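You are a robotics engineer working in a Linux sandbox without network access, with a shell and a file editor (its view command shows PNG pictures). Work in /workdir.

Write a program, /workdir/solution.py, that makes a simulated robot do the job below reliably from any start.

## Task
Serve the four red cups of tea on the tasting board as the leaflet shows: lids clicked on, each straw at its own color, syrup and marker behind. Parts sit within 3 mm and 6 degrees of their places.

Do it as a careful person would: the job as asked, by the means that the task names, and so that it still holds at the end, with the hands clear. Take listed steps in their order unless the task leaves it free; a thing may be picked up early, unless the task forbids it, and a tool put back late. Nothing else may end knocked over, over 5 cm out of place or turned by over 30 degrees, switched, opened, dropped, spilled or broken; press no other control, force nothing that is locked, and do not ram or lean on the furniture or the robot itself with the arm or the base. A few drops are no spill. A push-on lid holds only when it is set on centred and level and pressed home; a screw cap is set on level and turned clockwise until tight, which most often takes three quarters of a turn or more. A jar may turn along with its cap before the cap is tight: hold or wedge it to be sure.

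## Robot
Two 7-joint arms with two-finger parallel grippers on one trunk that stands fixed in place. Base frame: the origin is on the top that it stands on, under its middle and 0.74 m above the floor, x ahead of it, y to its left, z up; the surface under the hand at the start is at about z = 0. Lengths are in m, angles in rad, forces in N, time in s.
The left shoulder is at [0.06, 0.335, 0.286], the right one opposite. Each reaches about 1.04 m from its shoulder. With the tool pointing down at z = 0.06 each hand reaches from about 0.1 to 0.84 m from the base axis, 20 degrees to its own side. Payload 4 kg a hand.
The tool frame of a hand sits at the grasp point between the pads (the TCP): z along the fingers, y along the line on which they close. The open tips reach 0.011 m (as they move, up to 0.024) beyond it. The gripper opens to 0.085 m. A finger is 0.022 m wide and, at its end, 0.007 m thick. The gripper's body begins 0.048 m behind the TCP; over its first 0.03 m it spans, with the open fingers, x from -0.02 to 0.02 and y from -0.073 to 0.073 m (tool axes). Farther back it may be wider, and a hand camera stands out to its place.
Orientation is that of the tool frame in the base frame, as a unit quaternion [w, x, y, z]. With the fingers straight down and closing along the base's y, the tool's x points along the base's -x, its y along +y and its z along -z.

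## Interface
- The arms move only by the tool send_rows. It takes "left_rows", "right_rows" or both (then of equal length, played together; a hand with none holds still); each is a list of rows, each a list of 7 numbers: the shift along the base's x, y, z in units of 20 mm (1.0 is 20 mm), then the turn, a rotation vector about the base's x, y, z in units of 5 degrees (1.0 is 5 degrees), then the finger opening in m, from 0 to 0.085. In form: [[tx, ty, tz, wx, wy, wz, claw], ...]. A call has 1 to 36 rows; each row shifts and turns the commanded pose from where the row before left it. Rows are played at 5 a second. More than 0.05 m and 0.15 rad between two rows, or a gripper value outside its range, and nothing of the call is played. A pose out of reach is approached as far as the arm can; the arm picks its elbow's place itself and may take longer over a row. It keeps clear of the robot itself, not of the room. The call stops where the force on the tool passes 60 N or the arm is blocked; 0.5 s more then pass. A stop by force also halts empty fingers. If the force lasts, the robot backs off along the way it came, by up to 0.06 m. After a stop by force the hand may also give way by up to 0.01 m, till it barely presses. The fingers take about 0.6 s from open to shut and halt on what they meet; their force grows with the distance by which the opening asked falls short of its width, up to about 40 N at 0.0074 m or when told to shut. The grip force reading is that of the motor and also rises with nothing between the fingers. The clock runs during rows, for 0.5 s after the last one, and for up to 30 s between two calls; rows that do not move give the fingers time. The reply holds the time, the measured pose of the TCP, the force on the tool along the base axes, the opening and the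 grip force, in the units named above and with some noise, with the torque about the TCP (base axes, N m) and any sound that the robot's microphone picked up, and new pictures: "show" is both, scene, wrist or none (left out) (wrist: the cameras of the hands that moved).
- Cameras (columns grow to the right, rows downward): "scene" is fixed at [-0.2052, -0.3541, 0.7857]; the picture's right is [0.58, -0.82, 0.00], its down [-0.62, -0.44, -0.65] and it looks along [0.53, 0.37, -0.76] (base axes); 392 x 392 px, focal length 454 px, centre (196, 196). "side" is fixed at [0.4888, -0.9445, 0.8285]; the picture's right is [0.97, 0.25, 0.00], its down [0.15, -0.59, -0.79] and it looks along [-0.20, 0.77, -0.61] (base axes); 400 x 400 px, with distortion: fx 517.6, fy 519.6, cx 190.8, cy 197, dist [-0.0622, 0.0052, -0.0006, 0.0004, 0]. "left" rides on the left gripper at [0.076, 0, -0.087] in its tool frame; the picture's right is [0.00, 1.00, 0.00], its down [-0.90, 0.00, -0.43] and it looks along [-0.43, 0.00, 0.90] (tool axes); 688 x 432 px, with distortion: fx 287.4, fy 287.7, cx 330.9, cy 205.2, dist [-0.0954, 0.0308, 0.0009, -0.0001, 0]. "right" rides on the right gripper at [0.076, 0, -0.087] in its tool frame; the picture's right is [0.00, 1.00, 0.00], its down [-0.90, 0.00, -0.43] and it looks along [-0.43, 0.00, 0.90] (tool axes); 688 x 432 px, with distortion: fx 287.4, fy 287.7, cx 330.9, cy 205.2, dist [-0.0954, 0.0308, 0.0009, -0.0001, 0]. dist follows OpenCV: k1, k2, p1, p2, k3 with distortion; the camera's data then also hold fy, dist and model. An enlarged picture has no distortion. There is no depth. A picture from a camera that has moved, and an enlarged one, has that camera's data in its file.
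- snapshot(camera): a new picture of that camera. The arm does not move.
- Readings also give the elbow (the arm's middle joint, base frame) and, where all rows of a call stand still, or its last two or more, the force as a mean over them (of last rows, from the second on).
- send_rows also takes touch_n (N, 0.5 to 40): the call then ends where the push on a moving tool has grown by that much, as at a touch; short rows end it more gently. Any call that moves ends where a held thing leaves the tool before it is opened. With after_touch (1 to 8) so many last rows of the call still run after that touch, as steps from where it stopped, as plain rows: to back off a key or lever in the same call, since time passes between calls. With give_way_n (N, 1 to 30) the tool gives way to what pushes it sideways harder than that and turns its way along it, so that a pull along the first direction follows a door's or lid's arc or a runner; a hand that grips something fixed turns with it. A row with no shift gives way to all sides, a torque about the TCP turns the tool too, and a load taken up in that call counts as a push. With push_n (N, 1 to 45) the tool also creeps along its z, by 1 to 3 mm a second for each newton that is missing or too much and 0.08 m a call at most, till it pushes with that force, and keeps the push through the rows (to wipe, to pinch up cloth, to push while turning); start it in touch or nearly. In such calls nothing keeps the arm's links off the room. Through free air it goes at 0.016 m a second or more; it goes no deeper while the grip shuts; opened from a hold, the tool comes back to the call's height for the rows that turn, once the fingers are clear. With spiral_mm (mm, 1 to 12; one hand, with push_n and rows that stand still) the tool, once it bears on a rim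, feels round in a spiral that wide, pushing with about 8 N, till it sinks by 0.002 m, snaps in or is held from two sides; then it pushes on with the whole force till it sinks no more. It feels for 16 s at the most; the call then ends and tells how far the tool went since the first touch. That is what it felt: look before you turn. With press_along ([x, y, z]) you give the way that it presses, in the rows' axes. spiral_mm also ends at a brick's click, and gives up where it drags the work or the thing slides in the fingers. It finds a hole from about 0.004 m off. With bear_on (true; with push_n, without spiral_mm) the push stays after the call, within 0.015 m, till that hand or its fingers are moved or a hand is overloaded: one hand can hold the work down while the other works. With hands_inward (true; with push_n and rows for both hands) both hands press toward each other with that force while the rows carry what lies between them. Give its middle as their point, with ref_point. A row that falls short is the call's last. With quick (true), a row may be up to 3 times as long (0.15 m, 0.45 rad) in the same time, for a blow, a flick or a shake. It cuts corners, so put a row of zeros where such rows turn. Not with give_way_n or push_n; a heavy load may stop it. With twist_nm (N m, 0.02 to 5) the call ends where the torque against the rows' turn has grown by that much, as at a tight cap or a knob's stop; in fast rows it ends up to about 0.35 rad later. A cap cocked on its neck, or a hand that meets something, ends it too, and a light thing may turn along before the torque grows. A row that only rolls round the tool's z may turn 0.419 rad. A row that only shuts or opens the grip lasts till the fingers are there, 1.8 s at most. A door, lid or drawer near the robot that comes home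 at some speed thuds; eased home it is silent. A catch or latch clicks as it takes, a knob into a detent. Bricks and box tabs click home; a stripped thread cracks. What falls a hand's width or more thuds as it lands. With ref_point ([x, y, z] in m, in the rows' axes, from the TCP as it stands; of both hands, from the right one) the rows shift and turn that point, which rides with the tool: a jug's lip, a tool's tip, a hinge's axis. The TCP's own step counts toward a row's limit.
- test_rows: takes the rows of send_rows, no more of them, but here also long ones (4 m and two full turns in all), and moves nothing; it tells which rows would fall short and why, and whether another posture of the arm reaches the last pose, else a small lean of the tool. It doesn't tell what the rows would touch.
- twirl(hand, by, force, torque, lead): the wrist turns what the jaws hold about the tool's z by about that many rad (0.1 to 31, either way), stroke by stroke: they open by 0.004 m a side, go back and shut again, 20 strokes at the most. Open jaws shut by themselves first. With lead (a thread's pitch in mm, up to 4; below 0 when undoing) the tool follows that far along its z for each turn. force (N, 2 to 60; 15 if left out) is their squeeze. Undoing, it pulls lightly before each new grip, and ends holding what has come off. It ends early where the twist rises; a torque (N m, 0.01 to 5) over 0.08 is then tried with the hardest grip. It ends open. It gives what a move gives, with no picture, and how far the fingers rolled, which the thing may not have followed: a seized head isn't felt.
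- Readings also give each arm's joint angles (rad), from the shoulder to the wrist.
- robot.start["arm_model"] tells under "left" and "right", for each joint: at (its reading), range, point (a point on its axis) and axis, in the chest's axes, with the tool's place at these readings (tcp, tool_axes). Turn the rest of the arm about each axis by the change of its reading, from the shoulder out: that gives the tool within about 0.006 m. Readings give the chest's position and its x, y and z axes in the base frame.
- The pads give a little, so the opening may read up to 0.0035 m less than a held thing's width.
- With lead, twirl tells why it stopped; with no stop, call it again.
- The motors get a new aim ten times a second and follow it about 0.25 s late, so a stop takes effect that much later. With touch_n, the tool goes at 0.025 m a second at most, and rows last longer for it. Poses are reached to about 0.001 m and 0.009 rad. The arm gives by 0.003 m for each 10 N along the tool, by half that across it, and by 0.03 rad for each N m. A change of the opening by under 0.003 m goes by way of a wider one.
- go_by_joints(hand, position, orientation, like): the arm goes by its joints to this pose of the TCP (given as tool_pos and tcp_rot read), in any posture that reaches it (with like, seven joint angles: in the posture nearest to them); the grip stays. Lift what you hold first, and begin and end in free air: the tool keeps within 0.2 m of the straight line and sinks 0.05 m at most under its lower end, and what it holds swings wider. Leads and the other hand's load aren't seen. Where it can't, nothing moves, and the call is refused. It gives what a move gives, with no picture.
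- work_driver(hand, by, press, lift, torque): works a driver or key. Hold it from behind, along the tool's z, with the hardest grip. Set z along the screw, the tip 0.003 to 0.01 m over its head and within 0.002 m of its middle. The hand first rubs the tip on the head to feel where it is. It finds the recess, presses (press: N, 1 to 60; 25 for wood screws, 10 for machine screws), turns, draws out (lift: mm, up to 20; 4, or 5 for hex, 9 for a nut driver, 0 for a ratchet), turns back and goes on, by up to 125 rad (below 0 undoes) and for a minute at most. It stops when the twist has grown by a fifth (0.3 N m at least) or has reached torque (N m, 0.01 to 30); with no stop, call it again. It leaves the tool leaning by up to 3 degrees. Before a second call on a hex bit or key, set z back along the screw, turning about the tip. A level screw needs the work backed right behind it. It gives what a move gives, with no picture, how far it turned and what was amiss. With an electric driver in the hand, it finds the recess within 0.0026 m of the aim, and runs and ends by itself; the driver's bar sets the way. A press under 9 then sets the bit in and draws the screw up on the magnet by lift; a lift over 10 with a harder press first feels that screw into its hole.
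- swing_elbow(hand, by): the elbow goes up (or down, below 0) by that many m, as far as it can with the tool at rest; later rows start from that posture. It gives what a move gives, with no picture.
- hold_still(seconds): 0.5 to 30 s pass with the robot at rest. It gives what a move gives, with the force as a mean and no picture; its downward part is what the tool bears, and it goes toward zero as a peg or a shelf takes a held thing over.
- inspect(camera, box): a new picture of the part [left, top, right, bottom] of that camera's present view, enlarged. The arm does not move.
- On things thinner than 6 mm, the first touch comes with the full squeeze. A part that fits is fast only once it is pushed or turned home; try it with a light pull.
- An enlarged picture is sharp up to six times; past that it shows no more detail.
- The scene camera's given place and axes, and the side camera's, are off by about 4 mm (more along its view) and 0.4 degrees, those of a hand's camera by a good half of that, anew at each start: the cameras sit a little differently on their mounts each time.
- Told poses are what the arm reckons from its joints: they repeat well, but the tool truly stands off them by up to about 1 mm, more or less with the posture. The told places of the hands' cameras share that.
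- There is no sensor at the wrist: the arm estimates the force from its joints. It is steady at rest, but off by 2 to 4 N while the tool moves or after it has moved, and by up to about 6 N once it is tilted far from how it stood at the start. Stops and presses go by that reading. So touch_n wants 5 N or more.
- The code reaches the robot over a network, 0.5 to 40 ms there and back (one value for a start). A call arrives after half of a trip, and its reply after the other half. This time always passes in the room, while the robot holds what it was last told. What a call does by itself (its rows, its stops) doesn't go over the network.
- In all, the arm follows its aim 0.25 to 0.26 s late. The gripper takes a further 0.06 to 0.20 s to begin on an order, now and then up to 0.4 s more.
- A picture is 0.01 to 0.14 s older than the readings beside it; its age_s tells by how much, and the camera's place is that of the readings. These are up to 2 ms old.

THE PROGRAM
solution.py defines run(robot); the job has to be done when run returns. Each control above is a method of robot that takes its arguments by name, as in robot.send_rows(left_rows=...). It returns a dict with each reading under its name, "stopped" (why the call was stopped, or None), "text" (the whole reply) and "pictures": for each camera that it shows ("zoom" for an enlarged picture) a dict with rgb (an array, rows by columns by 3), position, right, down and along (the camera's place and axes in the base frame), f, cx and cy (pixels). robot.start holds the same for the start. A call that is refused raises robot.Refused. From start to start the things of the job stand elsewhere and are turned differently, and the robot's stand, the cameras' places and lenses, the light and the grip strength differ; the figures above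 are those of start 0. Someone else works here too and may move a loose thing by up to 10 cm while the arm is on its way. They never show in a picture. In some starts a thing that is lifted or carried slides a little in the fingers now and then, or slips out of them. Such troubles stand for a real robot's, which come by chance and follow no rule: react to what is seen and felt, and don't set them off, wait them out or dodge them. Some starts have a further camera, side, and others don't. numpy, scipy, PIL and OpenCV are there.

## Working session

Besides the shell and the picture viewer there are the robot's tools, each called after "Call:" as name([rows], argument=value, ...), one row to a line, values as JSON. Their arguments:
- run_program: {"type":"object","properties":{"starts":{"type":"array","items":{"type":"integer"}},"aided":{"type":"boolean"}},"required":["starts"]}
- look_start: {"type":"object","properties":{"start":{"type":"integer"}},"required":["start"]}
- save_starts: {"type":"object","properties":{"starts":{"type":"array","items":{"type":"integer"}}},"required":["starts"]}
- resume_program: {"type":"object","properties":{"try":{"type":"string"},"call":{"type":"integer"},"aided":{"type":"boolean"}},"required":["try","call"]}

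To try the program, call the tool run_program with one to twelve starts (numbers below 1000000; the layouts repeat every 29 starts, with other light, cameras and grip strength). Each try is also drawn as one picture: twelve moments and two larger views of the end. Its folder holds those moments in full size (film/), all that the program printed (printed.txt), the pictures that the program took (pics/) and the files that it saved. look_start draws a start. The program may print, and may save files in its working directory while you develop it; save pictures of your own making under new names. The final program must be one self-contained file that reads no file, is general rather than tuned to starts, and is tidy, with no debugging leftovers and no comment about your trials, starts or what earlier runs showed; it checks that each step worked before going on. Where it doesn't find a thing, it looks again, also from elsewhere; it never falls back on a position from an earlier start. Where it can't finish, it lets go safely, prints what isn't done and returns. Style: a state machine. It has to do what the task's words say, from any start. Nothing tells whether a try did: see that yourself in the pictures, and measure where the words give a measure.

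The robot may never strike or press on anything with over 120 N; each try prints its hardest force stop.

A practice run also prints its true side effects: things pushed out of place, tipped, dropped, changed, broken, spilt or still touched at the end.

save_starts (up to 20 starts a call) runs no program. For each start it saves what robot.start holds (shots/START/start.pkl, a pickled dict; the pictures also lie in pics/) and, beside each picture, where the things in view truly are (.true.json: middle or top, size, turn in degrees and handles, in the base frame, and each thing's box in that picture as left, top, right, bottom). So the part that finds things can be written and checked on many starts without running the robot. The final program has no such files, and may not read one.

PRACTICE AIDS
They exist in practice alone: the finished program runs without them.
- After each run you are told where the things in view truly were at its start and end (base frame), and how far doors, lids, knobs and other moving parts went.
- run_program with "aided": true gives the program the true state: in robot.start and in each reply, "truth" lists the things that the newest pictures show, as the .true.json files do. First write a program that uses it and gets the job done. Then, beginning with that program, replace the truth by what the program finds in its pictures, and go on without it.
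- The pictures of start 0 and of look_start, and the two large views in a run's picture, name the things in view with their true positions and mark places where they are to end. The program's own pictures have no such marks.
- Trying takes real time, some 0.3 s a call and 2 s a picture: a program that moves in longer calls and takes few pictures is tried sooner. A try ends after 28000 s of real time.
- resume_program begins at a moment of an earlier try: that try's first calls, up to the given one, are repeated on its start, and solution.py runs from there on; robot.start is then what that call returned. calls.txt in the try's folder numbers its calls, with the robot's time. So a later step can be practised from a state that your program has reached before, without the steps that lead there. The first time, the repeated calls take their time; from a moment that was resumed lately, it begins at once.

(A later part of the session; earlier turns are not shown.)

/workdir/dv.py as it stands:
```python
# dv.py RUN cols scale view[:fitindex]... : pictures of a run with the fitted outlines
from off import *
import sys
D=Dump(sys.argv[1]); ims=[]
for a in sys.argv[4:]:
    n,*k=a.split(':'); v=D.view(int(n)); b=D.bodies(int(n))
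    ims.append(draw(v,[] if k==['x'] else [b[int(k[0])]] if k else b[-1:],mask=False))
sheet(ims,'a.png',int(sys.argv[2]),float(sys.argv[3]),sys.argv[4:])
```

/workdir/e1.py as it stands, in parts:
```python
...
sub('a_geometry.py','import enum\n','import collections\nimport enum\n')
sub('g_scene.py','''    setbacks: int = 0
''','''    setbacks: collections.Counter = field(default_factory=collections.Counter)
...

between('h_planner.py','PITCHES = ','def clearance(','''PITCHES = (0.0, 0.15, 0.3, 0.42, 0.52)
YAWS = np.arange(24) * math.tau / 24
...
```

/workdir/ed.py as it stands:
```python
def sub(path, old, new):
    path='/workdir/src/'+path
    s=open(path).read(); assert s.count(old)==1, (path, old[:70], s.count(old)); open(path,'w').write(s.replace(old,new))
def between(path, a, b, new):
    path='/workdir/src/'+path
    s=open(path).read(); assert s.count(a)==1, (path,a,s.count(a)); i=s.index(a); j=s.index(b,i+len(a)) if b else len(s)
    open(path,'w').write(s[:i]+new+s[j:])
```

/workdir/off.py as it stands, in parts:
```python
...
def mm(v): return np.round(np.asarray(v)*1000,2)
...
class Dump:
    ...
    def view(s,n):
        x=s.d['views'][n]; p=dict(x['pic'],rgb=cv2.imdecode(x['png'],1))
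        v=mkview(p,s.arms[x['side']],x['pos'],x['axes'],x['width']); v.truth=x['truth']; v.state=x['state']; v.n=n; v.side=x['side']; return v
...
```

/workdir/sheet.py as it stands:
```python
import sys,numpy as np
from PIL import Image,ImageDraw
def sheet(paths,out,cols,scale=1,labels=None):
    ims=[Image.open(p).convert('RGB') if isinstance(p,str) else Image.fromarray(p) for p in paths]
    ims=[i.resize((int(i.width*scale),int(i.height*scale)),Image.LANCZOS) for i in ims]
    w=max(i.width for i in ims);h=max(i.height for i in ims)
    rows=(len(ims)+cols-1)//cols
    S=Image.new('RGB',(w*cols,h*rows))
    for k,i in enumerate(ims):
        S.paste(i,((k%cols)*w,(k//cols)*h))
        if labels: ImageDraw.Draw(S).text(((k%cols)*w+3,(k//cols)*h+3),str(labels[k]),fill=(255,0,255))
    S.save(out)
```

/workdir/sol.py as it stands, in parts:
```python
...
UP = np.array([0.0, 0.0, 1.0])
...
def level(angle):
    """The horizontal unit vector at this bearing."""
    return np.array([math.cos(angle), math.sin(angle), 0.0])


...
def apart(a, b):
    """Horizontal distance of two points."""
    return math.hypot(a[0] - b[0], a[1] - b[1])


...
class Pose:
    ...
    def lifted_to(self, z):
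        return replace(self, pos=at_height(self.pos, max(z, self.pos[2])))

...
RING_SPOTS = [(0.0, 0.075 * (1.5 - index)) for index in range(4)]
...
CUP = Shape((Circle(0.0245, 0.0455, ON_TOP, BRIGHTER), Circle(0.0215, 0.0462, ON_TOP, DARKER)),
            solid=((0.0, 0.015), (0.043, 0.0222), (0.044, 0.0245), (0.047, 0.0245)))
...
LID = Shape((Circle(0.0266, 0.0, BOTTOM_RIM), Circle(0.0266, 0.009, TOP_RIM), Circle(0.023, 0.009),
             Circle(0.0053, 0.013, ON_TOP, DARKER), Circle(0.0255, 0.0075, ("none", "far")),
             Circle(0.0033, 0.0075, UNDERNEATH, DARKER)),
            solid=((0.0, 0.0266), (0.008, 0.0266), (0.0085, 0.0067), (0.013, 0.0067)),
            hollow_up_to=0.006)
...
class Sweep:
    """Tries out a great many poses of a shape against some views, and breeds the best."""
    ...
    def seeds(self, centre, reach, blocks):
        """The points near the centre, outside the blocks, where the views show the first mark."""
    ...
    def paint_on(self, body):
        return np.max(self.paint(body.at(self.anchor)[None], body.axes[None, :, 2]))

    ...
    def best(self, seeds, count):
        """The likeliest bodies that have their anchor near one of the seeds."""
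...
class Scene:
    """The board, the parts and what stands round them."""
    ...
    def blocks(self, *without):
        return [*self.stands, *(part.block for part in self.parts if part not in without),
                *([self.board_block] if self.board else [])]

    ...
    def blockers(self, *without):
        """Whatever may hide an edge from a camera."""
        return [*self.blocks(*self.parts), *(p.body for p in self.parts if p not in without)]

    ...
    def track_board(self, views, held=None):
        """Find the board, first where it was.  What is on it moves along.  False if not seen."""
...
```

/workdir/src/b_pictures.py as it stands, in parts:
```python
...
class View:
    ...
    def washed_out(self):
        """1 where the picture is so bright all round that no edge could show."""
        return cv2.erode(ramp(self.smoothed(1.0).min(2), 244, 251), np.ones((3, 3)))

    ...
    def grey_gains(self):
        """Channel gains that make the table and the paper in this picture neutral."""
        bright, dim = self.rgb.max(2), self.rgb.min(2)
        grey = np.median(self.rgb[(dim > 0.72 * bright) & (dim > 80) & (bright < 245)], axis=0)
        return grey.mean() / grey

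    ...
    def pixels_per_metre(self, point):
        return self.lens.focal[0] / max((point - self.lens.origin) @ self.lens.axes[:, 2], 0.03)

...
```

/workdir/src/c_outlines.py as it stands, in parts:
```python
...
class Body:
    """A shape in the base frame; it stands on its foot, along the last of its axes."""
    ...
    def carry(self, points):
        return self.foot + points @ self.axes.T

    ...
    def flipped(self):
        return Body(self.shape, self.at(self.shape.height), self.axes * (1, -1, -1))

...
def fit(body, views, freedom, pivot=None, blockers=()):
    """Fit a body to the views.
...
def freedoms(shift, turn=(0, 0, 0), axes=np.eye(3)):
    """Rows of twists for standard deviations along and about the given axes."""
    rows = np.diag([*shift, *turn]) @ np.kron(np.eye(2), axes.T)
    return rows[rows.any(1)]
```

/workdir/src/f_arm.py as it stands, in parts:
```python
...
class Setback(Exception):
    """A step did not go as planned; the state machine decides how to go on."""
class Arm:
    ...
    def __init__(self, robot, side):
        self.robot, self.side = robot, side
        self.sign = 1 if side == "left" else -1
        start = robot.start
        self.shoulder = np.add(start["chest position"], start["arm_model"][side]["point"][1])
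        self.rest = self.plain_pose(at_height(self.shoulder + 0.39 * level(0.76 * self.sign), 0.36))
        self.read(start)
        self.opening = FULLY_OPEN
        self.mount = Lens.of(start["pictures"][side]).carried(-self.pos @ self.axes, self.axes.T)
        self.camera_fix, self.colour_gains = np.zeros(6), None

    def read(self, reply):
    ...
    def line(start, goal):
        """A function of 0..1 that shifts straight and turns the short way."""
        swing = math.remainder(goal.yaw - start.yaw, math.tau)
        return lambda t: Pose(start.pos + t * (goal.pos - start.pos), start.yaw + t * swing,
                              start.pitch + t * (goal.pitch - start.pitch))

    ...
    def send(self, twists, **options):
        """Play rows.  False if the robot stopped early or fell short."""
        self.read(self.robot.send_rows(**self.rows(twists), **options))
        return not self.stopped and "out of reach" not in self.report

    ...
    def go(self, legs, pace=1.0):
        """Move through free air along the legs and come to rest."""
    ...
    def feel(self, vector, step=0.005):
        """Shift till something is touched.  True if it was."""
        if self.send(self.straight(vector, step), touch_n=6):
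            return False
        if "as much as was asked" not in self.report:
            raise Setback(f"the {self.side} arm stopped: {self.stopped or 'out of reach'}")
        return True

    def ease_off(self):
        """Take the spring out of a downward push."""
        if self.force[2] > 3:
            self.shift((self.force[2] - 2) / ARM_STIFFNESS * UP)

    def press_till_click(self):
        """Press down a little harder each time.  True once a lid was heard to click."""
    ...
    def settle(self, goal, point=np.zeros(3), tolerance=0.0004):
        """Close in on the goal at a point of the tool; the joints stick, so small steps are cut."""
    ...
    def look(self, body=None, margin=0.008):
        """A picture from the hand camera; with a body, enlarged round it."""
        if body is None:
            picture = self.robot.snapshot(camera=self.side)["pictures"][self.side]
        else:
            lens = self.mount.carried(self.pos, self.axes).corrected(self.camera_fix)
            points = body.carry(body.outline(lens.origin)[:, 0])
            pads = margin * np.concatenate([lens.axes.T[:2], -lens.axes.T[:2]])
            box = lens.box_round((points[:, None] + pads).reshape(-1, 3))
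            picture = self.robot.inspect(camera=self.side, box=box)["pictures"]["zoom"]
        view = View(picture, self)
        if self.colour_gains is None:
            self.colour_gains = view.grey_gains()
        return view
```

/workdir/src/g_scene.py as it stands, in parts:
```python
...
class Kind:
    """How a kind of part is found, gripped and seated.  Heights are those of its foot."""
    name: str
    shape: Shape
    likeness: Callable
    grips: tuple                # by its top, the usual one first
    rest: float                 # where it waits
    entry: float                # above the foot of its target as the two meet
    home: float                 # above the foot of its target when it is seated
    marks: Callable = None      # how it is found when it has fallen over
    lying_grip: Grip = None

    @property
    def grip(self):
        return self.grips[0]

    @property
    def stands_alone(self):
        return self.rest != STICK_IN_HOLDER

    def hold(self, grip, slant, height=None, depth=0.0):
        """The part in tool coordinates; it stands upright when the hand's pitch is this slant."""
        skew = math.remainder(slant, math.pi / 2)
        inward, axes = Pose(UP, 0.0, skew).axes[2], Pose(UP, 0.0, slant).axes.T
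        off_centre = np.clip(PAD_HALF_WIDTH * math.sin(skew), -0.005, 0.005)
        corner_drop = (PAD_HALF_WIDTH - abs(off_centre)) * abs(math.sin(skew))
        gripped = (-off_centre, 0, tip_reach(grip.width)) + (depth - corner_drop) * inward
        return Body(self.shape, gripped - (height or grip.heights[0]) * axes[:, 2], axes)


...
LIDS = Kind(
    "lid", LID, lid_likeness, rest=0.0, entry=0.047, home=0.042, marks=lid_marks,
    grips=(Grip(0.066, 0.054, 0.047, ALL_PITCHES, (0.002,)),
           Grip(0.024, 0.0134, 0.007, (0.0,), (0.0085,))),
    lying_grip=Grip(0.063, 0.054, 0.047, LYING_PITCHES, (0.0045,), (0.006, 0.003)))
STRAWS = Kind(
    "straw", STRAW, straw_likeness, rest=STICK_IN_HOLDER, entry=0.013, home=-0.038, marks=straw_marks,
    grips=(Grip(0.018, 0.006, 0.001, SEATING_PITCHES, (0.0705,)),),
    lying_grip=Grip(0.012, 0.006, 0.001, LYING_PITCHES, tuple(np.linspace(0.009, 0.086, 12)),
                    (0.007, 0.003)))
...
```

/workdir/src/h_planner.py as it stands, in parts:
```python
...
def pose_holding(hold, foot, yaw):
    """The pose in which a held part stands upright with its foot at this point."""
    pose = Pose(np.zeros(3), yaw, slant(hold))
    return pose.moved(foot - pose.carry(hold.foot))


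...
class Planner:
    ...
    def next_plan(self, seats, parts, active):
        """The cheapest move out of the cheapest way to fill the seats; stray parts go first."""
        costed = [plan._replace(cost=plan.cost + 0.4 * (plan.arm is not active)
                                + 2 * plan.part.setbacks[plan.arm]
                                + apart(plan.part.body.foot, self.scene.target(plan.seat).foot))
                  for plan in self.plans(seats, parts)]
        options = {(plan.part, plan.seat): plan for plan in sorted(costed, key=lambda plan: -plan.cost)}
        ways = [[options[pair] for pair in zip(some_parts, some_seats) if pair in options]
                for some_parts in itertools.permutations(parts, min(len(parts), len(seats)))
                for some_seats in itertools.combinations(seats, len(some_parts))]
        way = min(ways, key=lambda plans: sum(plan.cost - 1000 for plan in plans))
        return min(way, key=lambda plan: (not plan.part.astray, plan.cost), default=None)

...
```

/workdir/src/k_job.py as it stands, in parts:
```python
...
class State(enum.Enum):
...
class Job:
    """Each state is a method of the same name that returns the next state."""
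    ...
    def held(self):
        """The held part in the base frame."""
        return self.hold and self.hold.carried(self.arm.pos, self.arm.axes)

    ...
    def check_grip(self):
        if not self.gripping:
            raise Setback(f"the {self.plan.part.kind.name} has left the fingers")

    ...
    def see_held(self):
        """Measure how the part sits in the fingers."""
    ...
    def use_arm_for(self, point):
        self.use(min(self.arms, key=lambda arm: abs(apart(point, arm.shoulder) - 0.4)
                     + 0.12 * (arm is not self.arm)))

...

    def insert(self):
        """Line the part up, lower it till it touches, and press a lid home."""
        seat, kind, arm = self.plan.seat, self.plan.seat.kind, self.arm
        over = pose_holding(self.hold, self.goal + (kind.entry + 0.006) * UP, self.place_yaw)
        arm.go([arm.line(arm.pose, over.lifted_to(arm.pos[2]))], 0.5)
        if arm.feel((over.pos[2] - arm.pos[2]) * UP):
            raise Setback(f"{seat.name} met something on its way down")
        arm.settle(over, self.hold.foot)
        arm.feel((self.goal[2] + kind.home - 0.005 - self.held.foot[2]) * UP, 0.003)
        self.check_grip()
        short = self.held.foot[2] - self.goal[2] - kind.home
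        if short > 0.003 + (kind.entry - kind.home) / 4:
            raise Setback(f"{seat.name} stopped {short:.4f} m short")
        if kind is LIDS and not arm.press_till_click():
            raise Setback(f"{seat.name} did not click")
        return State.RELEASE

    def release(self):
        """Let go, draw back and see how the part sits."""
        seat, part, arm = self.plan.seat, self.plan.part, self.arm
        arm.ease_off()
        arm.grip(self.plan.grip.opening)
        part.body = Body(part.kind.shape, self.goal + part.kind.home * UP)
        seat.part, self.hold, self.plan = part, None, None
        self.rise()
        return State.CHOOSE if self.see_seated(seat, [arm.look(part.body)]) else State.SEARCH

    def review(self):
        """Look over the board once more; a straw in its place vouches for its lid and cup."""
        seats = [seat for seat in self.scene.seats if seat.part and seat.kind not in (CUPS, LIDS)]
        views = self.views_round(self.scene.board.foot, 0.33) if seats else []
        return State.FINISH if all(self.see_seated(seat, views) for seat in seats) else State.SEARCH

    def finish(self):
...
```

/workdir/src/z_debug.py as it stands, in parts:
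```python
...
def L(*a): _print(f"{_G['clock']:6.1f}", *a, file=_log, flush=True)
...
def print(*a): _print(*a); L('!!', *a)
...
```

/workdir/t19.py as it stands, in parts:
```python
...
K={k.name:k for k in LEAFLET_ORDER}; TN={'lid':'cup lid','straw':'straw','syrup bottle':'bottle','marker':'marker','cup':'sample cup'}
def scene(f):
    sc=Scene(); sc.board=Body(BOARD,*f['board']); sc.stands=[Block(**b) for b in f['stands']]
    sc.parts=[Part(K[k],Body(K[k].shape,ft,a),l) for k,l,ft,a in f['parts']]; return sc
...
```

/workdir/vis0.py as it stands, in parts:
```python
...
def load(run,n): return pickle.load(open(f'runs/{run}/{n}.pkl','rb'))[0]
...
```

```bash
cd /workdir && python3 dv.py 037_start62 4 0.7 58:x 59:x 60:x 61:x 43:x 44:x 45:x 46:x; cat > t26.py <<'EOF'
from t19 import *
D=Dump(sys.argv[1])
for i in map(int,sys.argv[2:]):
    f=D.d['finds'][i]; sc=scene(f); kind=K[f['kind']]; views=[D.view(n) for n in f['views']]
    sw=Sweep(kind.shape,views,[kind.marks(v,v.pixels_per_metre(f['centre'])/1000,f['label']) for v in views])
    bs=[Body(kind.shape,*h) for h in f['hints']]+sw.best(sw.seeds(f['centre'],f['reach'],sc.blocks()),6)
    bs+=[b.flipped() for b in bs]
    for b in bs:
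        s=fit(b,views,freedoms((0.001,0.001,0.002),(0.03,0.03,0),b.axes),b.middle,sc.blockers())
        print(i,mm(b.middle),round(math.degrees(b.lean)),'->',mm(s.body.middle),round(math.degrees(s.body.lean)),round(s.support,2),round(sw.paint_on(s.body),2))
EOF
python3 t26.py 037_start62 5 8
```

```text
5 [107.16  96.45  11.02] 179 -> [107.37  96.63  10.32] 178 0.43 1.0
5 [106.71  96.84   8.28] 170 -> [106.99  96.99   7.77] 167 0.44 1.0
5 [107.23  96.57   7.58] 163 -> [107.06  96.77   6.65] 163 0.42 1.0
5 [106.71  96.38   6.83] 165 -> [106.47  96.27   6.09] 165 0.4 1.0
5 [106.73  96.83   7.28] 155 -> [106.84  96.29   6.34] 155 0.44 1.0
5 [107.11  96.86   9.26] 159 -> [107.14  96.53   9.37] 159 0.42 1.0
5 [106.39  98.03  13.17] 170 -> [106.64  97.47  10.51] 171 0.39 1.0
5 [107.16  96.45  11.02] 1 -> [107.52  96.2    4.9 ] 1 0.46 1.0
5 [106.71  96.84   8.28] 10 -> [107.37  96.56   3.71] 9 0.42 1.0
5 [107.23  96.57   7.58] 17 -> [106.45  96.93   6.21] 15 0.4 1.0
5 [106.71  96.38   6.83] 15 -> [106.38  96.7    6.35] 15 0.41 1.0
5 [106.73  96.83   7.28] 25 -> [106.27  97.09   7.51] 23 0.39 1.0
5 [107.11  96.86   9.26] 21 -> [108.16  96.04  12.67] 21 0.29 1.0
5 [106.39  98.03  13.17] 10 -> [106.3   97.09   7.37] 10 0.41 1.0
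8 [116.24  97.71  39.5 ] 0 -> [116.3   97.98  40.12] 0 0.03 0.23
8 [107.63  96.52   7.26] 165 -> [107.36  96.52   8.09] 163 0.46 1.0
8 [107.58  96.84   7.79] 172 -> [107.4   96.86   8.38] 169 0.41 1.0
8 [107.38  96.98   6.81] 158 -> [107.73  96.75   5.92] 160 0.43 1.0
8 [107.27  96.75   6.16] 158 -> [107.7   96.63   5.6 ] 160 0.43 1.0
8 [107.49  96.85   7.9 ] 159 -> [106.95  96.94   5.55] 163 0.35 1.0
8 [107.24  96.92   8.05] 158 -> [106.81  97.16   7.42] 159 0.35 1.0
8 [116.24  97.71  39.5 ] 180 -> [116.12  97.8   36.51] 179 0.04 0.03
8 [107.63  96.52   7.26] 15 -> [107.47  95.89   3.1 ] 12 0.39 1.0
8 [107.58  96.84   7.79] 8 -> [107.63  96.     3.65] 7 0.43 1.0
8 [107.38  96.98   6.81] 22 -> [107.    97.45   8.05] 20 0.38 1.0
8 [107.27  96.75   6.16] 22 -> [107.14  97.26   7.37] 21 0.35 1.0
8 [107.49  96.85   7.9 ] 21 -> [106.04  95.56   4.01] 21 0.29 1.0
8 [107.24  96.92   8.05] 22 -> [105.71  95.55   3.72] 22 0.29 1.0
```

View /workdir/a.png

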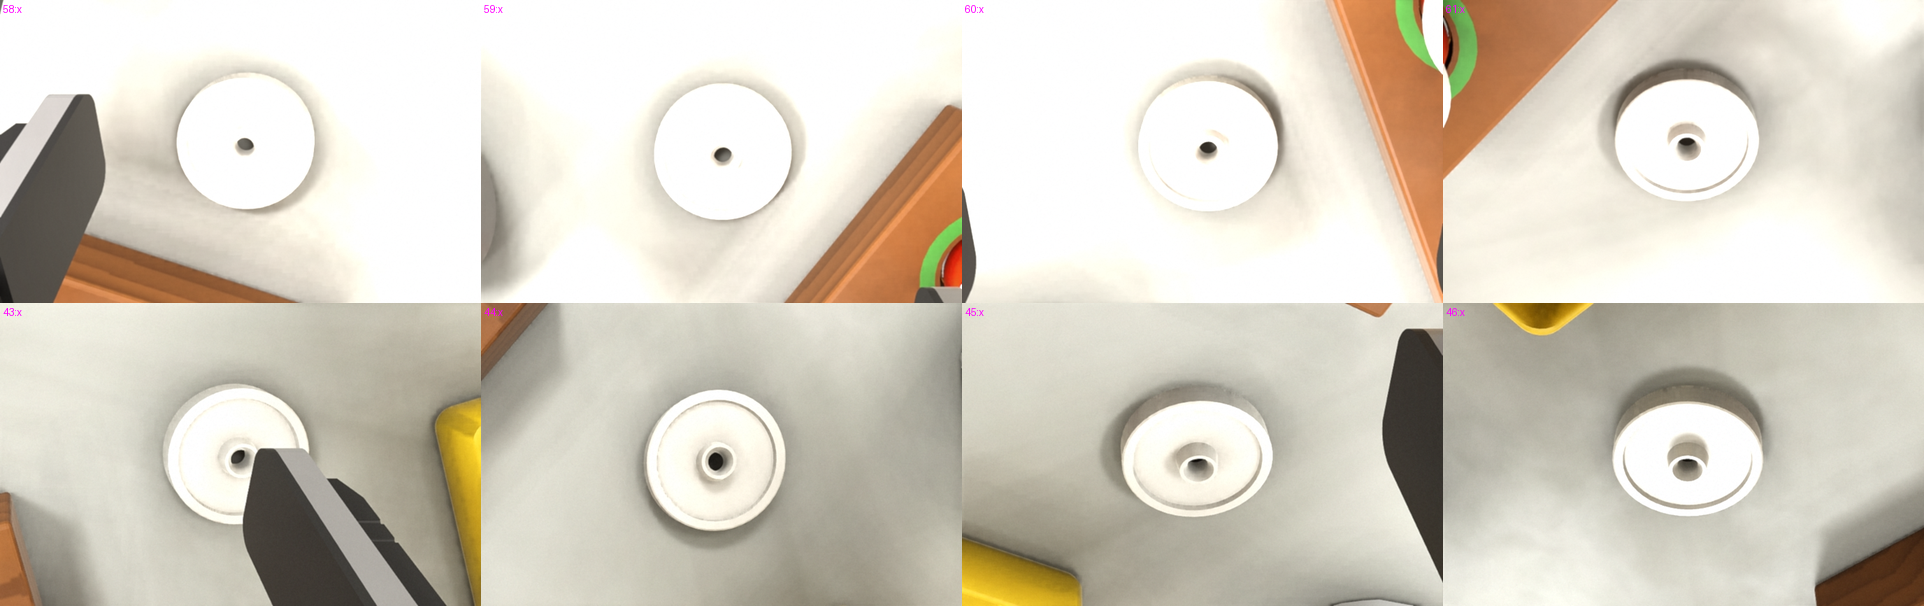

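```bash
cd /workdir && cat src/y_drop.py src/w_sticks.py src/w_straws.py src/w_lids.py; ls runs | head -30 | tr '\n' ' '; grep -n -i spiral runs/00*/printed.txt runs/00*/log.txt runs/00*/calls.txt 2>/dev/null | cut -c1-300 | head
```

```text
# ---- practice only: let go of parts in mid-carry and record how they land ----
_rng = np.random.default_rng(int(time.time() * 1000) % 2 ** 31)
_get = _Robot.__getattr__
def _ga(s, name):
    call = _get(s, name)
    if name != 'send_rows': return call
    def g(**k):
        job = _G['job']
        if _G['state'] in ('carry',) and job.hold and _G.get('want') and _G['want'](job):
            key = job.arm.side + '_rows'; rows = k[key]; i = int(_rng.integers(min(3, len(rows) - 1), len(rows)))
            claw = rows[0][6]; kind = job.plan.part.kind
            rows = [list(r) for r in rows[:i + 3]]
            for r in rows[i:]: r[6] = min(job.plan.grip.width + 0.006, 0.085)
            call(**{key: rows})
            rep = dict(call(**{key: [[0, 0, 0, 0, 0, 0, claw]]}))
            rep['stopped'] = 'the held thing left the tool'; _G['drops'] = _G.get('drops', 0) + 1
            _G['dropped'] = _G.get('dropped', []) + [job.plan.part]
            L('   DROP', kind.name, i, len(k[key]))
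            return rep
        return call(**k)
    return g
_Robot.__getattr__ = _ga
_G['want'] = lambda job: job.plan.part.kind in (SYRUP, MARKERS) and _G.get('dropped', []).count(job.plan.part) < 1 or job.plan.part.kind is STRAWS and _G.get('drops', 0) < 2 and job.plan.part not in _G.get('dropped', [])
MOST_SETBACKS = 20
_G['want'] = lambda job: job.plan.part.kind is STRAWS and job.plan.part not in _G.get('dropped', [])
_choose = Job.choose
def _ch(self):
    r = _choose(self)
    return State.FINISH if r is State.APPROACH and self.plan.part.kind is SYRUP else r
Job.choose = _ch
MOST_SETBACKS = 16
_G['want'] = lambda job: job.plan.part.kind is LIDS and _G.get('dropped', []).count(job.plan.part) < 1
LEAFLET_ORDER_ALL = LEAFLET_ORDER
_choose = Job.choose
def _ch(self):
    r = _choose(self)
    return State.FINISH if r is State.APPROACH and self.plan.part.kind is STRAWS else r
Job.choose = _ch
MOST_SETBACKS = 30
003_start5 004_start0 005_start0 006_start0 007_start0 008_start0 009_start0 010_start0 010_start12 010_start5 011_start0 012_start0 013_start0 014_start0 015_start0 016_start0 016_start1 016_start2 016_start3 017_start1 017_start2 018_start1 019_start2 020_start1 020_start10 020_start2 020_start4 020_start6 020_start7 020_start8 
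```

```bash
cd /workdir && cp -r src src_037 && cat > e2.py <<'EOF'
from ed import *
sub('f_arm.py','''        self.camera_fix, self.colour_gains = np.zeros(6), None
''','''        self.camera_fix, self.colour_gains, self.glare = np.zeros(6), None, 0.0
''')
sub('f_arm.py','''            self.colour_gains = view.grey_gains()
''','''            self.colour_gains, self.glare = view.grey_gains(), view.washed_out.mean()
''')
sub('f_arm.py','''    def ease_off(self):''','''    def feel_for_hole(self):
        """Slide what is held round on the rim that it has met, till it sinks."""
        self.send([np.zeros(6)] * 3, push_n=8, spiral_mm=3)

    def ease_off(self):''')
sub('h_planner.py','''                                + 2 * plan.part.setbacks[plan.arm]
''','''                                + 2 * plan.part.setbacks[plan.arm] + 4 * plan.arm.glare
''')
sub('k_job.py','''                     + 0.12 * (arm is not self.arm)))''','''                     + 0.12 * (arm is not self.arm) + 2 * arm.glare))''')
between('k_job.py','    def insert(self):','    def release(self):','''    def insert(self):
        """Line the part up, lower it till it touches, and press a lid home."""
        seat, kind, arm = self.plan.seat, self.plan.seat.kind, self.arm
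        mouth = self.goal + (kind.entry + 0.006) * UP
        above = pose_holding(self.hold, mouth, self.place_yaw).lifted_to(arm.pos[2])
        arm.go([arm.line(arm.pose, above)], 0.5)
        self.see_held()
        over = pose_holding(self.hold, mouth, self.place_yaw)
        if arm.feel((over.pos[2] - arm.pos[2]) * UP):
            raise Setback(f"{seat.name} met something on its way down")
        arm.settle(over, self.hold.foot)
        if not self.lower_home() and kind.goes_into_hole:
            arm.feel_for_hole()
        if not self.lower_home():
            raise Setback(f"{seat.name} stopped short of its place")
        if kind is LIDS and not arm.press_till_click():
            raise Setback(f"{seat.name} did not click")
        return State.RELEASE

    def lower_home(self):
        """Lower the part till it touches.  Whether it is then as deep as it belongs."""
        kind = self.plan.seat.kind

        def short():
            return self.held.foot[2] - self.goal[2] - kind.home

        leeway = 0.003 + (kind.entry - kind.home) / 4
        if short() > leeway:
            self.arm.feel(-(short() + 0.005) * UP, 0.003)
        self.check_grip()
        return short() <= leeway

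''')
sub('g_scene.py','''    def hold(self, grip, slant''','''    @property
    def goes_into_hole(self):
        return self.entry - self.home > 0.015

    def hold(self, grip, slant''')
EOF
python3 e2.py
cat > src/w_off.py <<'EOF'
_aim = Job.aim
def _am(self):
    r = _aim(self)
    if self.plan.part.kind.goes_into_hole and self.misses == 0 and self.goal is not None:
        a = np.random.default_rng(_G['n']).uniform(0, 6.28); self.goal = self.goal + (0.0018 if self.plan.part.kind is not STRAWS else 0.003) * level(a); L('   OFFSET', round(a, 2))
    return r
Job.aim = _am
EOF
./build.sh src/z_debug.py src/w_off.py
```

```text
(no output)
```

Call:
run_program(starts=[62,5024], aided=true)

```text
start 62: the program ran to its end; ended at 609 s after 428 calls; force stops 0; side effects: none; picture: runs/041_start62/film.png
truly, at the start (base frame, m): tasting board middle [0.237, 0.003, 0.016], turned -92.0 degrees; sample cup middle [0.385, 0.217, 0.049], turned -90.0 degrees; reusable straw middle [0.395, -0.18, 0.055], turned -90.0 degrees; sample cup middle [0.385, 0.142, 0.049], turned -90.0 degrees; reusable straw middle [0.395, -0.108, 0.055], turned -90.0 degrees; sample cup middle [0.385, 0.067, 0.049], turned -90.0 degrees; reusable straw middle [0.395, -0.216, 0.055], turned -90.0 degrees; sample cup middle [0.385, -0.008, 0.049], turned -90.0 degrees; reusable straw middle [0.395, -0.144, 0.055], turned -90.0 degrees; syrup bottle middle [0.358, -0.186, 0.038], turned -104.0 degrees; order marker middle [0.395, -0.252, 0.057], turned -90.0 degrees; cup lid middle [0.143, -0.236, 0.007], turned -122.0 degrees; cup lid middle [0.108, 0.096, 0.007], turned -60.0 degrees; cup lid middle [0.281, -0.248, 0.007], turned -77.0 degrees; cup lid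 middle [0.183, 0.248, 0.007], turned -101.0 degrees; leaflet middle [0.551, 0.09, 0.133], turned -97.0 degrees
truly, at the end (base frame, m): tasting board middle [0.237, 0.003, 0.016], turned -92.0 degrees; sample cup middle [0.215, 0.115, 0.043], turned -58.0 degrees; reusable straw middle [0.216, 0.115, 0.071], turned 165.0 degrees; sample cup middle [0.212, 0.042, 0.043], turned -92.0 degrees; reusable straw middle [0.211, 0.042, 0.071], turned -90.0 degrees; sample cup middle [0.208, -0.033, 0.043], turned -154.0 degrees; reusable straw middle [0.208, -0.034, 0.071], turned -178.0 degrees; sample cup middle [0.205, -0.109, 0.043], turned -43.0 degrees; reusable straw middle [0.205, -0.109, 0.071], turned 180.0 degrees; syrup bottle middle [0.281, 0.078, 0.052], turned -179.0 degrees; order marker middle [0.276, -0.073, 0.06], turned 150.0 degrees; cup lid middle [0.205, -0.109, 0.068], turned -106.0 degrees; cup lid middle [0.212, 0.042, 0.068], turned -134.0 degrees; cup lid middle [0.208, -0.033, 0.068], turned -75.0 degrees; cup lid middle [0.215, 0.115, 0.068], turned 110.0 degrees; thumb knob middle [0.235, 0.581, 0.123], turned -90.0 degrees
insert: the yellow straw stopped short of its place
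insert: the blue straw stopped short of its place
searches 0
calls 428 views 103 clock 609.2 cpu 67 setbacks 2

start 5024: the program ran to its end; ended at 624 s after 433 calls; force stops 0; side effects: none; picture: runs/041_start5024/film.png
truly, at the start (base frame, m): tasting board middle [0.261, -0.008, 0.016], turned -88.0 degrees; sample cup middle [0.385, 0.218, 0.049], turned -90.0 degrees; reusable straw middle [0.395, -0.18, 0.055], turned -90.0 degrees; sample cup middle [0.385, 0.143, 0.049], turned -90.0 degrees; reusable straw middle [0.395, -0.108, 0.055], turned -90.0 degrees; sample cup middle [0.385, 0.068, 0.049], turned -90.0 degrees; reusable straw middle [0.395, -0.216, 0.055], turned -90.0 degrees; sample cup middle [0.385, -0.007, 0.049], turned -90.0 degrees; reusable straw middle [0.395, -0.144, 0.055], turned -90.0 degrees; syrup bottle middle [0.32, -0.341, 0.038], turned 113.0 degrees; order marker middle [0.395, -0.252, 0.057], turned -90.0 degrees; cup lid middle [0.17, -0.23, 0.007], turned -102.0 degrees; cup lid middle [0.181, 0.226, 0.007], turned -100.0 degrees; cup lid middle [0.293, -0.225, 0.007], turned -18.0 degrees; cup lid middle [0.259, 0.209, 0.007], turned -94.0 degrees; leaflet middle [0.553, 0.087, 0.133], turned -85.0 degrees
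truly, at the end (base frame, m): tasting board middle [0.262, -0.006, 0.016], turned -88.0 degrees; sample cup middle [0.232, 0.104, 0.043], turned -41.0 degrees; reusable straw middle [0.232, 0.104, 0.071], turned 0.0 degrees; sample cup middle [0.233, 0.029, 0.043], turned -92.0 degrees; reusable straw middle [0.233, 0.028, 0.071], turned -90.0 degrees; sample cup middle [0.235, -0.044, 0.043], turned -99.0 degrees; reusable straw middle [0.235, -0.044, 0.071], turned -7.0 degrees; sample cup middle [0.241, -0.118, 0.043], turned -136.0 degrees; reusable straw middle [0.24, -0.119, 0.071], turned 31.0 degrees; syrup bottle middle [0.3, 0.071, 0.052], turned 158.0 degrees; order marker middle [0.306, -0.079, 0.06], turned 92.0 degrees; cup lid middle [0.235, -0.044, 0.068], turned -167.0 degrees; cup lid middle [0.233, 0.029, 0.068], turned 113.0 degrees; cup lid middle [0.241, -0.118, 0.068], turned -17.0 degrees; cup lid middle [0.232, 0.104, 0.068], turned -152.0 degrees; muddler middle [0.26, -0.523, 0.053], turned -90.0 degrees
insert: the blue straw stopped short of its place
searches 0
calls 433 views 100 clock 623.6 cpu 68 setbacks 1
```

```bash
cd /workdir && for r in 041_start62 041_start5024; do grep -A3 -E "spiral" runs/$r/log.txt | grep -v "^--" | grep -E "spiral|touch_n|!!" | tr -d ',' | sed -E 's/  */ /g; s/ el [0-9.]+ (\[[^]]*\])?//' | cut -c1-260; echo; done; grep -A12 -E "^ *[0-9.]+ AIM" runs/041_start5024/log.txt | grep -E "fit (pcup|lid|straw|marker|bottle)|INSERT" | tr -d ',' | sed -E 's/  */ /g; s/true \[[^]]*\]//' | cut -c1-120 | tail -52
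```

```text
 370.9 #263 l 3r [206.6 -109.9 116.6] F [-1.4 0.7 1.8] w 0.006 29.6{'push_n': 8 'spiral_mm': 3} the left tool went since the first touch: [0.0001 -0.0037 -0.0513] | stopped in row 3 (left hand): it sank and bears again or is held from two sides; the commanded 
 416.1 #290 l 3r [211.2 42.9 166.8] F [-2.1 -0.9 7.9] w 0.006 28.8{'push_n': 8 'spiral_mm': 3} the left tool went since the first touch: [0.0014 0.0 -0.0007]
 417.1 #291 l 19r [211.6 43.4 166.6] F [-1.5 -0.3 0.6] w 0.006 28.8 {'touch_n': 6} stopped in row 3 (left hand): TOUCH; the commanded pose now lies on the row's line as far along as the tool got
 417.1 !! insert: the yellow straw stopped short of its place
 510.2 #351 l 3r [213.0 -35.7 168.1] F [-2.1 -1.3 6.5] w 0.006 29.4{'push_n': 8 'spiral_mm': 3} the left tool went since the first touch: [0.0022 0.0013 -0.0008]
 511.2 #352 l 19r [213.7 -35.8 168.1] F [-0.5 -1.0 0.9] w 0.006 29.1 {'touch_n': 6} stopped in row 2 (left hand): TOUCH; the commanded pose now lies on the row's line as far along as the tool got
 511.2 !! insert: the blue straw stopped short of its place

 381.8 #275 r 3r [245.8 -116.7 114.3] F [-1.6 -0.9 6.7] w 0.0056 23.4{'push_n': 8 'spiral_mm': 3} the right tool went since the first touch: [0.0024 0.0013 -0.0013]
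 493.8 #352 r 3r [234.7 -44.1 165.5] F [1.3 -2.1 6.2] w 0.0059 23.3{'push_n': 8 'spiral_mm': 3} the right tool went since the first touch: [-0.0012 0.0012 -0.0006]
 494.8 #353 r 19r [234.2 -44.1 165.1] F [-0.5 -0.2 0.4] w 0.0059 23.4 {'touch_n': 6} stopped in row 2 (right hand): TOUCH; the commanded pose now lies on the row's line as far along as the tool got
 494.8 !! insert: the blue straw stopped short of its place
 589.7 #412 r 3r [306.1 -80.2 109.2] F [-0.3 -0.3 -0.3] w 0.022 14.7{'push_n': 8 'spiral_mm': 3} the right tool went since the first touch: [-0.0018 0.0 -0.0054] | stopped in row 3 (right hand): it sank and bears again or is held from two sides; the commanded 

 222.1 fit lid [43] 0.71 [238.9 -45.3 93.4] d [0.1 -0.1 0.4] lean [-0.2 0.1]  tilt 0 err [0.8 -0.2 -0.1]
 222.1 fit lid [43] 0.72 [238.8 -45.4 93.6] d [0.0 -0.3 0.6] lean [-0.1 0.4]  tilt 0 err [0.8 -0.4 0.1]
 277.9 fit lid [47] 0.23 [208.1 -18.4 97.2] d [0.5 -0.2 -0.2] lean [-0.2 0.5]  tilt 2 err [1.1 0.6 -0.3]
 277.9 fit lid [47] 0.64 [207.0 -19.7 98.1] d [-0.6 -1.5 0.7] lean [-0.3 0.6]  tilt 2 err [-0.0 -0.6 0.6]
 277.9 INSERT
 279.9 fit lid [49] 0.71 [234.8 29.8 97.8] d [-0.3 0.1 -0.2] lean [-0.3 -0.4]  tilt 1 err [-0.3 -0.3 0.3]
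 279.9 fit lid [49] 0.56 [235.0 29.8 96.4] d [-0.1 0.2 -1.6] lean [-2.2 -3.9]  tilt 1 err [-0.3 -0.6 -1.2]
 312.9 fit lid [53] 0.62 [204.7 55.5 97.9] d [-0.1 -0.3 0.2] lean [0.3 0.2]  tilt 0 err [-0.3 -0.5 0.4]
 312.9 fit lid [53] 0.62 [204.7 55.4 97.9] d [-0.1 -0.3 0.1] lean [0.3 0.2]  tilt 0 err [-0.3 -0.5 0.4]
 312.9 INSERT
 314.9 fit lid [55] 0.69 [232.1 104.0 97.3] d [-0.2 0.0 -0.1] lean [-0.2 -0.0]  tilt 0 err [0.1 -0.0 0.8]
 314.9 fit lid [55] 0.59 [232.5 104.7 96.9] d [0.1 0.7 -0.6] lean [-2.6 -4.4]  tilt 0 err [0.2 0.2 0.4]
 352.4 fit straw [59] 0.78 [292.8 -108.8 99.6] d [-1.2 -0.9 0.2] lean [0.6 0.2]  tilt 0 err [1.3 -0.6 -2.9]
 352.4 fit straw [59] 0.81 [291.9 -109.1 101.2] d [-2.1 -1.1 1.9] lean [0.3 0.2]  tilt 0 err [0.2 -0.9 -1.3]
 352.4 fit lid [60] 0.84 [241.3 -122.4 62.4] d [-0.5 -0.5 0.7] lean [0.2 0.3]  tilt 0 err [-0.6 -0.4 0.9]
 352.4 INSERT
 354.1 fit straw [61] 0.74 [242.3 -119.6 99.6] d [0.0 -0.2 0.0] lean [0.3 -0.0]  tilt 0 err [1.6 -0.6 -2.9]
 354.1 fit straw [61] 0.64 [236.4 -121.1 100.4] d [-5.9 -1.6 0.8] lean [3.6 0.9]  tilt 0 err [-1.6 -1.3 -2.2]
 403.7 fit straw [65] 0.85 [289.6 30.1 100.0] d [-0.1 -0.4 0.3] lean [0.0 -0.4]  tilt 0 err [-0.4 -0.3 -0.5]
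 403.7 fit straw [65] 0.87 [288.2 30.0 103.4] d [-1.4 -0.4 3.7] lean [-1.1 -0.3]  tilt 0 err [-2.7 -0.2 2.8]
 403.7 fit lid [66] 0.87 [234.5 30.9 62.1] d [-0.2 1.2 0.4] lean [0.0 -0.0]  tilt 0 err [-0.5 -1.1 0.6]
 403.7 INSERT
 405.5 fit straw [67] 0.9 [233.6 28.0 100.2] d [-0.1 0.1 -0.1] lean [-0.3 0.0]  tilt 0 err [0.3 -1.0 -1.3]
 405.5 fit straw [67] 0.89 [233.3 27.9 100.9] d [-0.3 0.0 0.6] lean [-0.6 0.0]  tilt 0 err [-0.2 -1.0 -0.6]
 437.0 fit straw [71] 0.85 [286.4 104.0 99.9] d [-1.1 -0.8 0.2] lean [0.5 0.1]  tilt 0 err [0.8 -0.9 -2.6]
 437.0 fit straw [71] 0.85 [284.8 104.1 103.6] d [-2.8 -0.7 3.9] lean [-0.6 0.1]  tilt 0 err [-1.8 -0.8 1.1]
 437.0 fit lid [72] 0.79 [232.3 105.8 62.5] d [0.0 1.1 0.8] lean [0.0 -0.1]  tilt 0 err [0.3 -0.3 1.0]
 437.0 INSERT
 438.7 fit straw [73] 0.86 [234.1 103.0 100.2] d [0.2 -0.1 0.0] lean [-0.0 -0.2]  tilt 1 err [1.0 -1.2 -2.3]
 438.7 fit straw [73] 0.87 [233.6 103.1 101.6] d [-0.3 0.0 1.4] lean [-0.6 -0.2]  tilt 1 err [0.1 -1.1 -0.9]
 467.3 fit straw [77] 0.93 [293.0 -46.0 100.4] d [-0.9 -0.6 0.6] lean [0.5 -0.3]  tilt 0 err [1.5 -1.2 -2.1]
 467.3 fit straw [77] 0.94 [291.5 -46.0 103.8] d [-2.4 -0.6 4.0] lean [-0.5 -0.3]  tilt 0 err [-0.9 -1.2 1.3]
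 467.3 fit lid [78] 0.83 [238.5 -44.9 62.2] d [-0.2 1.2 0.6] lean [0.3 0.3]  tilt 0 err [-0.4 -0.9 0.7]
 467.3 INSERT
 469.0 fit straw [79] 0.83 [235.8 -47.3 100.4] d [0.5 -0.2 0.0] lean [0.1 -0.1]  tilt 0 err [1.9 -1.4 -2.1]
 469.0 fit straw [79] 0.83 [236.1 -47.4 99.7] d [0.8 -0.2 -0.6] lean [0.3 -0.1]  tilt 0 err [2.4 -1.4 -2.8]
 497.9 fit straw [80] 0.75 [293.4 -46.1 99.3] d [-1.2 0.2 -0.2] lean [0.2 -0.2]  tilt 3 err [1.5 -1.3 -3.2]
 497.9 fit straw [80] 0.91 [289.4 -46.2 101.9] d [-5.2 0.1 2.5] lean [3.0 -0.1]  tilt 3 err [-0.1 -1.3 -0.6]
 497.9 fit lid [81] 0.86 [235.4 -45.0 62.2] d [-3.4 1.1 0.7] lean [0.3 0.3]  tilt 0 err [0.4 -0.9 0.7]
 497.9 INSERT
 499.7 fit straw [82] 0.88 [235.9 -45.0 102.6] d [0.3 0.2 0.1] lean [-0.3 -0.4]  tilt 0 err [0.6 -1.4 -0.9]
 499.7 fit straw [82] 0.88 [235.9 -45.0 102.8] d [0.3 0.2 0.3] lean [-0.4 -0.4]  tilt 0 err [0.5 -1.4 -0.7]
 533.3 fit bottle [86] 0.9 [355.6 68.6 61.6] d [-0.4 -0.2 -0.1] lean [-0.2 -0.3]  tilt 0 err [-0.5 -0.6 -0.4]
 533.3 fit bottle [86] 0.91 [355.5 68.6 61.5] d [-0.4 -0.2 -0.2] lean [-0.1 -0.3]  tilt 0 err [-0.5 -0.6 -0.5]
 533.3 INSERT
 535.1 fit bottle [88] 0.83 [298.7 69.8 61.5] d [-0.2 -0.4 -0.2] lean [0.2 -0.1]  tilt 0 err [-0.1 -1.2 -0.5]
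 535.1 fit bottle [88] 0.84 [298.7 69.8 61.4] d [-0.2 -0.4 -0.3] lean [0.3 -0.1]  tilt 0 err [-0.1 -1.2 -0.6]
 567.2 fit marker [92] 0.85 [360.7 -81.5 56.7] d [-0.5 -1.0 0.1] lean [0.1 0.1]  tilt 0 err [-0.2 -0.4 -0.3]
 567.2 fit marker [92] 0.86 [360.5 -81.5 56.9] d [-0.8 -1.0 0.3] lean [0.2 0.1]  tilt 0 err [-0.4 -0.4 -0.1]
 567.2 INSERT
 569.0 fit marker [94] 0.85 [307.7 -80.9 57.0] d [-0.1 -0.0 0.1] lean [0.1 0.1]  tilt 0 err [-0.2 -0.8 0.0]
 569.0 fit marker [94] 0.85 [307.6 -80.9 57.3] d [-0.2 -0.0 0.3] lean [0.1 0.1]  tilt 0 err [-0.4 -0.8 0.3]
```

```bash
cd /workdir && ls runs/041_start5024 runs/041_start5024/film; python3 - <<'EOF'
import pickle,numpy as np
for r in ('041_start5024','041_start62'):
    d=pickle.load(open(f'runs/{r}/dump.pkl','rb'))
    last=None
    for n,v in enumerate(d['views']):
        for t in v['truth'] or []:
            if 'board' in t['name']:
                c=np.round(np.array(t['centre'])*1000,1).tolist()+[t.get('turn',t.get('yaw'))]
                if c!=last: print(r,n,v['state'],c); last=c
    print(d['views'][-1]['truth'][0])
EOF
```

```text
runs/041_start5024:
calls.txt
dump.pkl
film
film.png
log.txt
pics
printed.txt
solution.py

runs/041_start5024/film:
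00_0s.png
01_30s.png
02_66s.png
03_100s.png
04_126s.png
05_157s.png
06_198s.png
07_245s.png
08_305s.png
09_426s.png
10_529s.png
11_624s.png
041_start5024 0 survey [261.0, -8.0, 16.0, -88.0]
041_start5024 62 release [262.0, -6.0, 16.0, -88.0]
{'name': 'tasting board', 'centre': [0.262, -0.006, 0.016], 'size': [0.31, 0.14, 0.032], 'yaw': -88.0, 'tilt': 0, 'foot_top_z': [0.0, 0.032]}
041_start62 0 survey [237.0, 3.0, 16.0, -92.0]
{'name': 'tasting board', 'centre': [0.237, 0.003, 0.016], 'size': [0.31, 0.14, 0.032], 'yaw': -92.0, 'tilt': 0, 'foot_top_z': [0.0, 0.032]}
```

```bash
cd /workdir && cat > t27.py <<'EOF'
# offsets of the seated lids from the ring centres, from the review pictures
from off import *
import sys,glob
from multiprocessing import Pool
def one(run):
    D=Dump(run); ns=[i for i,v in enumerate(D.d['views']) if v['state']=='review'][-4:]
    if not ns: return run+' no review'
    vs=[D.view(n) for n in ns]; sc=Scene()
    sv=[D.view(i) for i,v in enumerate(D.d['views']) if v['state']=='survey'][2:5]
    sc.track_board(sv); b=sc.board
    lids=[Body(LID,b.carry(np.array([*s,0.0295]))) for s in RING_SPOTS]; cups=[Body(CUP,b.carry(np.array([*s,-0.0125]))) for s in RING_SPOTS]
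    r=fit(b,vs,freedoms((0.002,0.002,0.0005),(0,0,0.012)),blockers=lids+cups); b=r.body; out=[]
    for s in RING_SPOTS:
        g=Body(LID,b.carry(np.array([*s,0.0295])))
        f=fit(g,vs,freedoms((0.002,0.002,0.001),(0.02,0.02,0)),blockers=[l for l in lids if apart(l.foot,g.foot)>0.02])
        out.append(f"{apart(f.body.foot,g.foot)*1000:.1f}/{math.degrees(f.body.lean):.1f}/{f.support:.2f}")
    return f"{run} board {r.support:.2f} "+'  '.join(out)
with Pool(2) as p:
    for l in p.map(one,[r.split('/')[1] for a in sys.argv[1:] for r in sorted(glob.glob('runs/'+a))]): print(l)
EOF
python3 t27.py '037*' '041*'
```

```text
037_start58 board 0.49 0.4/1.3/0.76  0.7/0.2/0.78  0.6/0.5/0.72  1.5/1.2/0.66
037_start59 board 0.53 0.4/1.3/0.79  0.7/0.4/0.70  1.7/1.2/0.69  1.1/1.3/0.64
037_start60 board 0.51 1.6/1.1/0.71  1.5/0.8/0.71  1.6/0.7/0.71  1.4/0.5/0.71
037_start61 board 0.51 1.2/1.2/0.76  1.0/0.5/0.73  0.9/0.6/0.72  1.3/0.8/0.77
037_start62 board 0.51 1.8/2.7/0.68  1.7/2.2/0.63  2.3/2.9/0.65  1.4/1.8/0.63
037_start63 board 0.46 0.8/0.7/0.70  1.6/0.7/0.72  1.6/1.1/0.71  0.7/0.8/0.65
037_start64 board 0.49 1.5/0.3/0.81  1.2/0.7/0.72  1.2/0.9/0.70  1.1/1.0/0.60
037_start65 board 0.43 0.7/2.3/0.69  1.3/1.4/0.70  1.6/0.8/0.68  1.6/1.8/0.65
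037_start66 board 0.48 0.9/1.7/0.76  1.5/0.7/0.76  0.3/0.7/0.71  1.5/0.7/0.66
037_start67 board 0.51 1.9/1.0/0.74  1.3/0.6/0.76  1.1/0.6/0.75  0.9/1.0/0.72
037_start68 board 0.47 0.5/1.8/0.65  1.6/1.1/0.63  0.9/1.6/0.60  2.2/1.2/0.64
037_start69 board 0.54 1.9/0.7/0.71  1.7/0.8/0.69  0.7/0.8/0.68  1.3/0.7/0.69
041_start5024 board 0.55 1.6/1.3/0.70  2.1/0.9/0.66  1.9/1.1/0.69  1.4/1.3/0.70
041_start62 board 0.53 1.6/1.8/0.69  0.9/1.5/0.69  1.7/1.0/0.70  1.8/1.5/0.72
```

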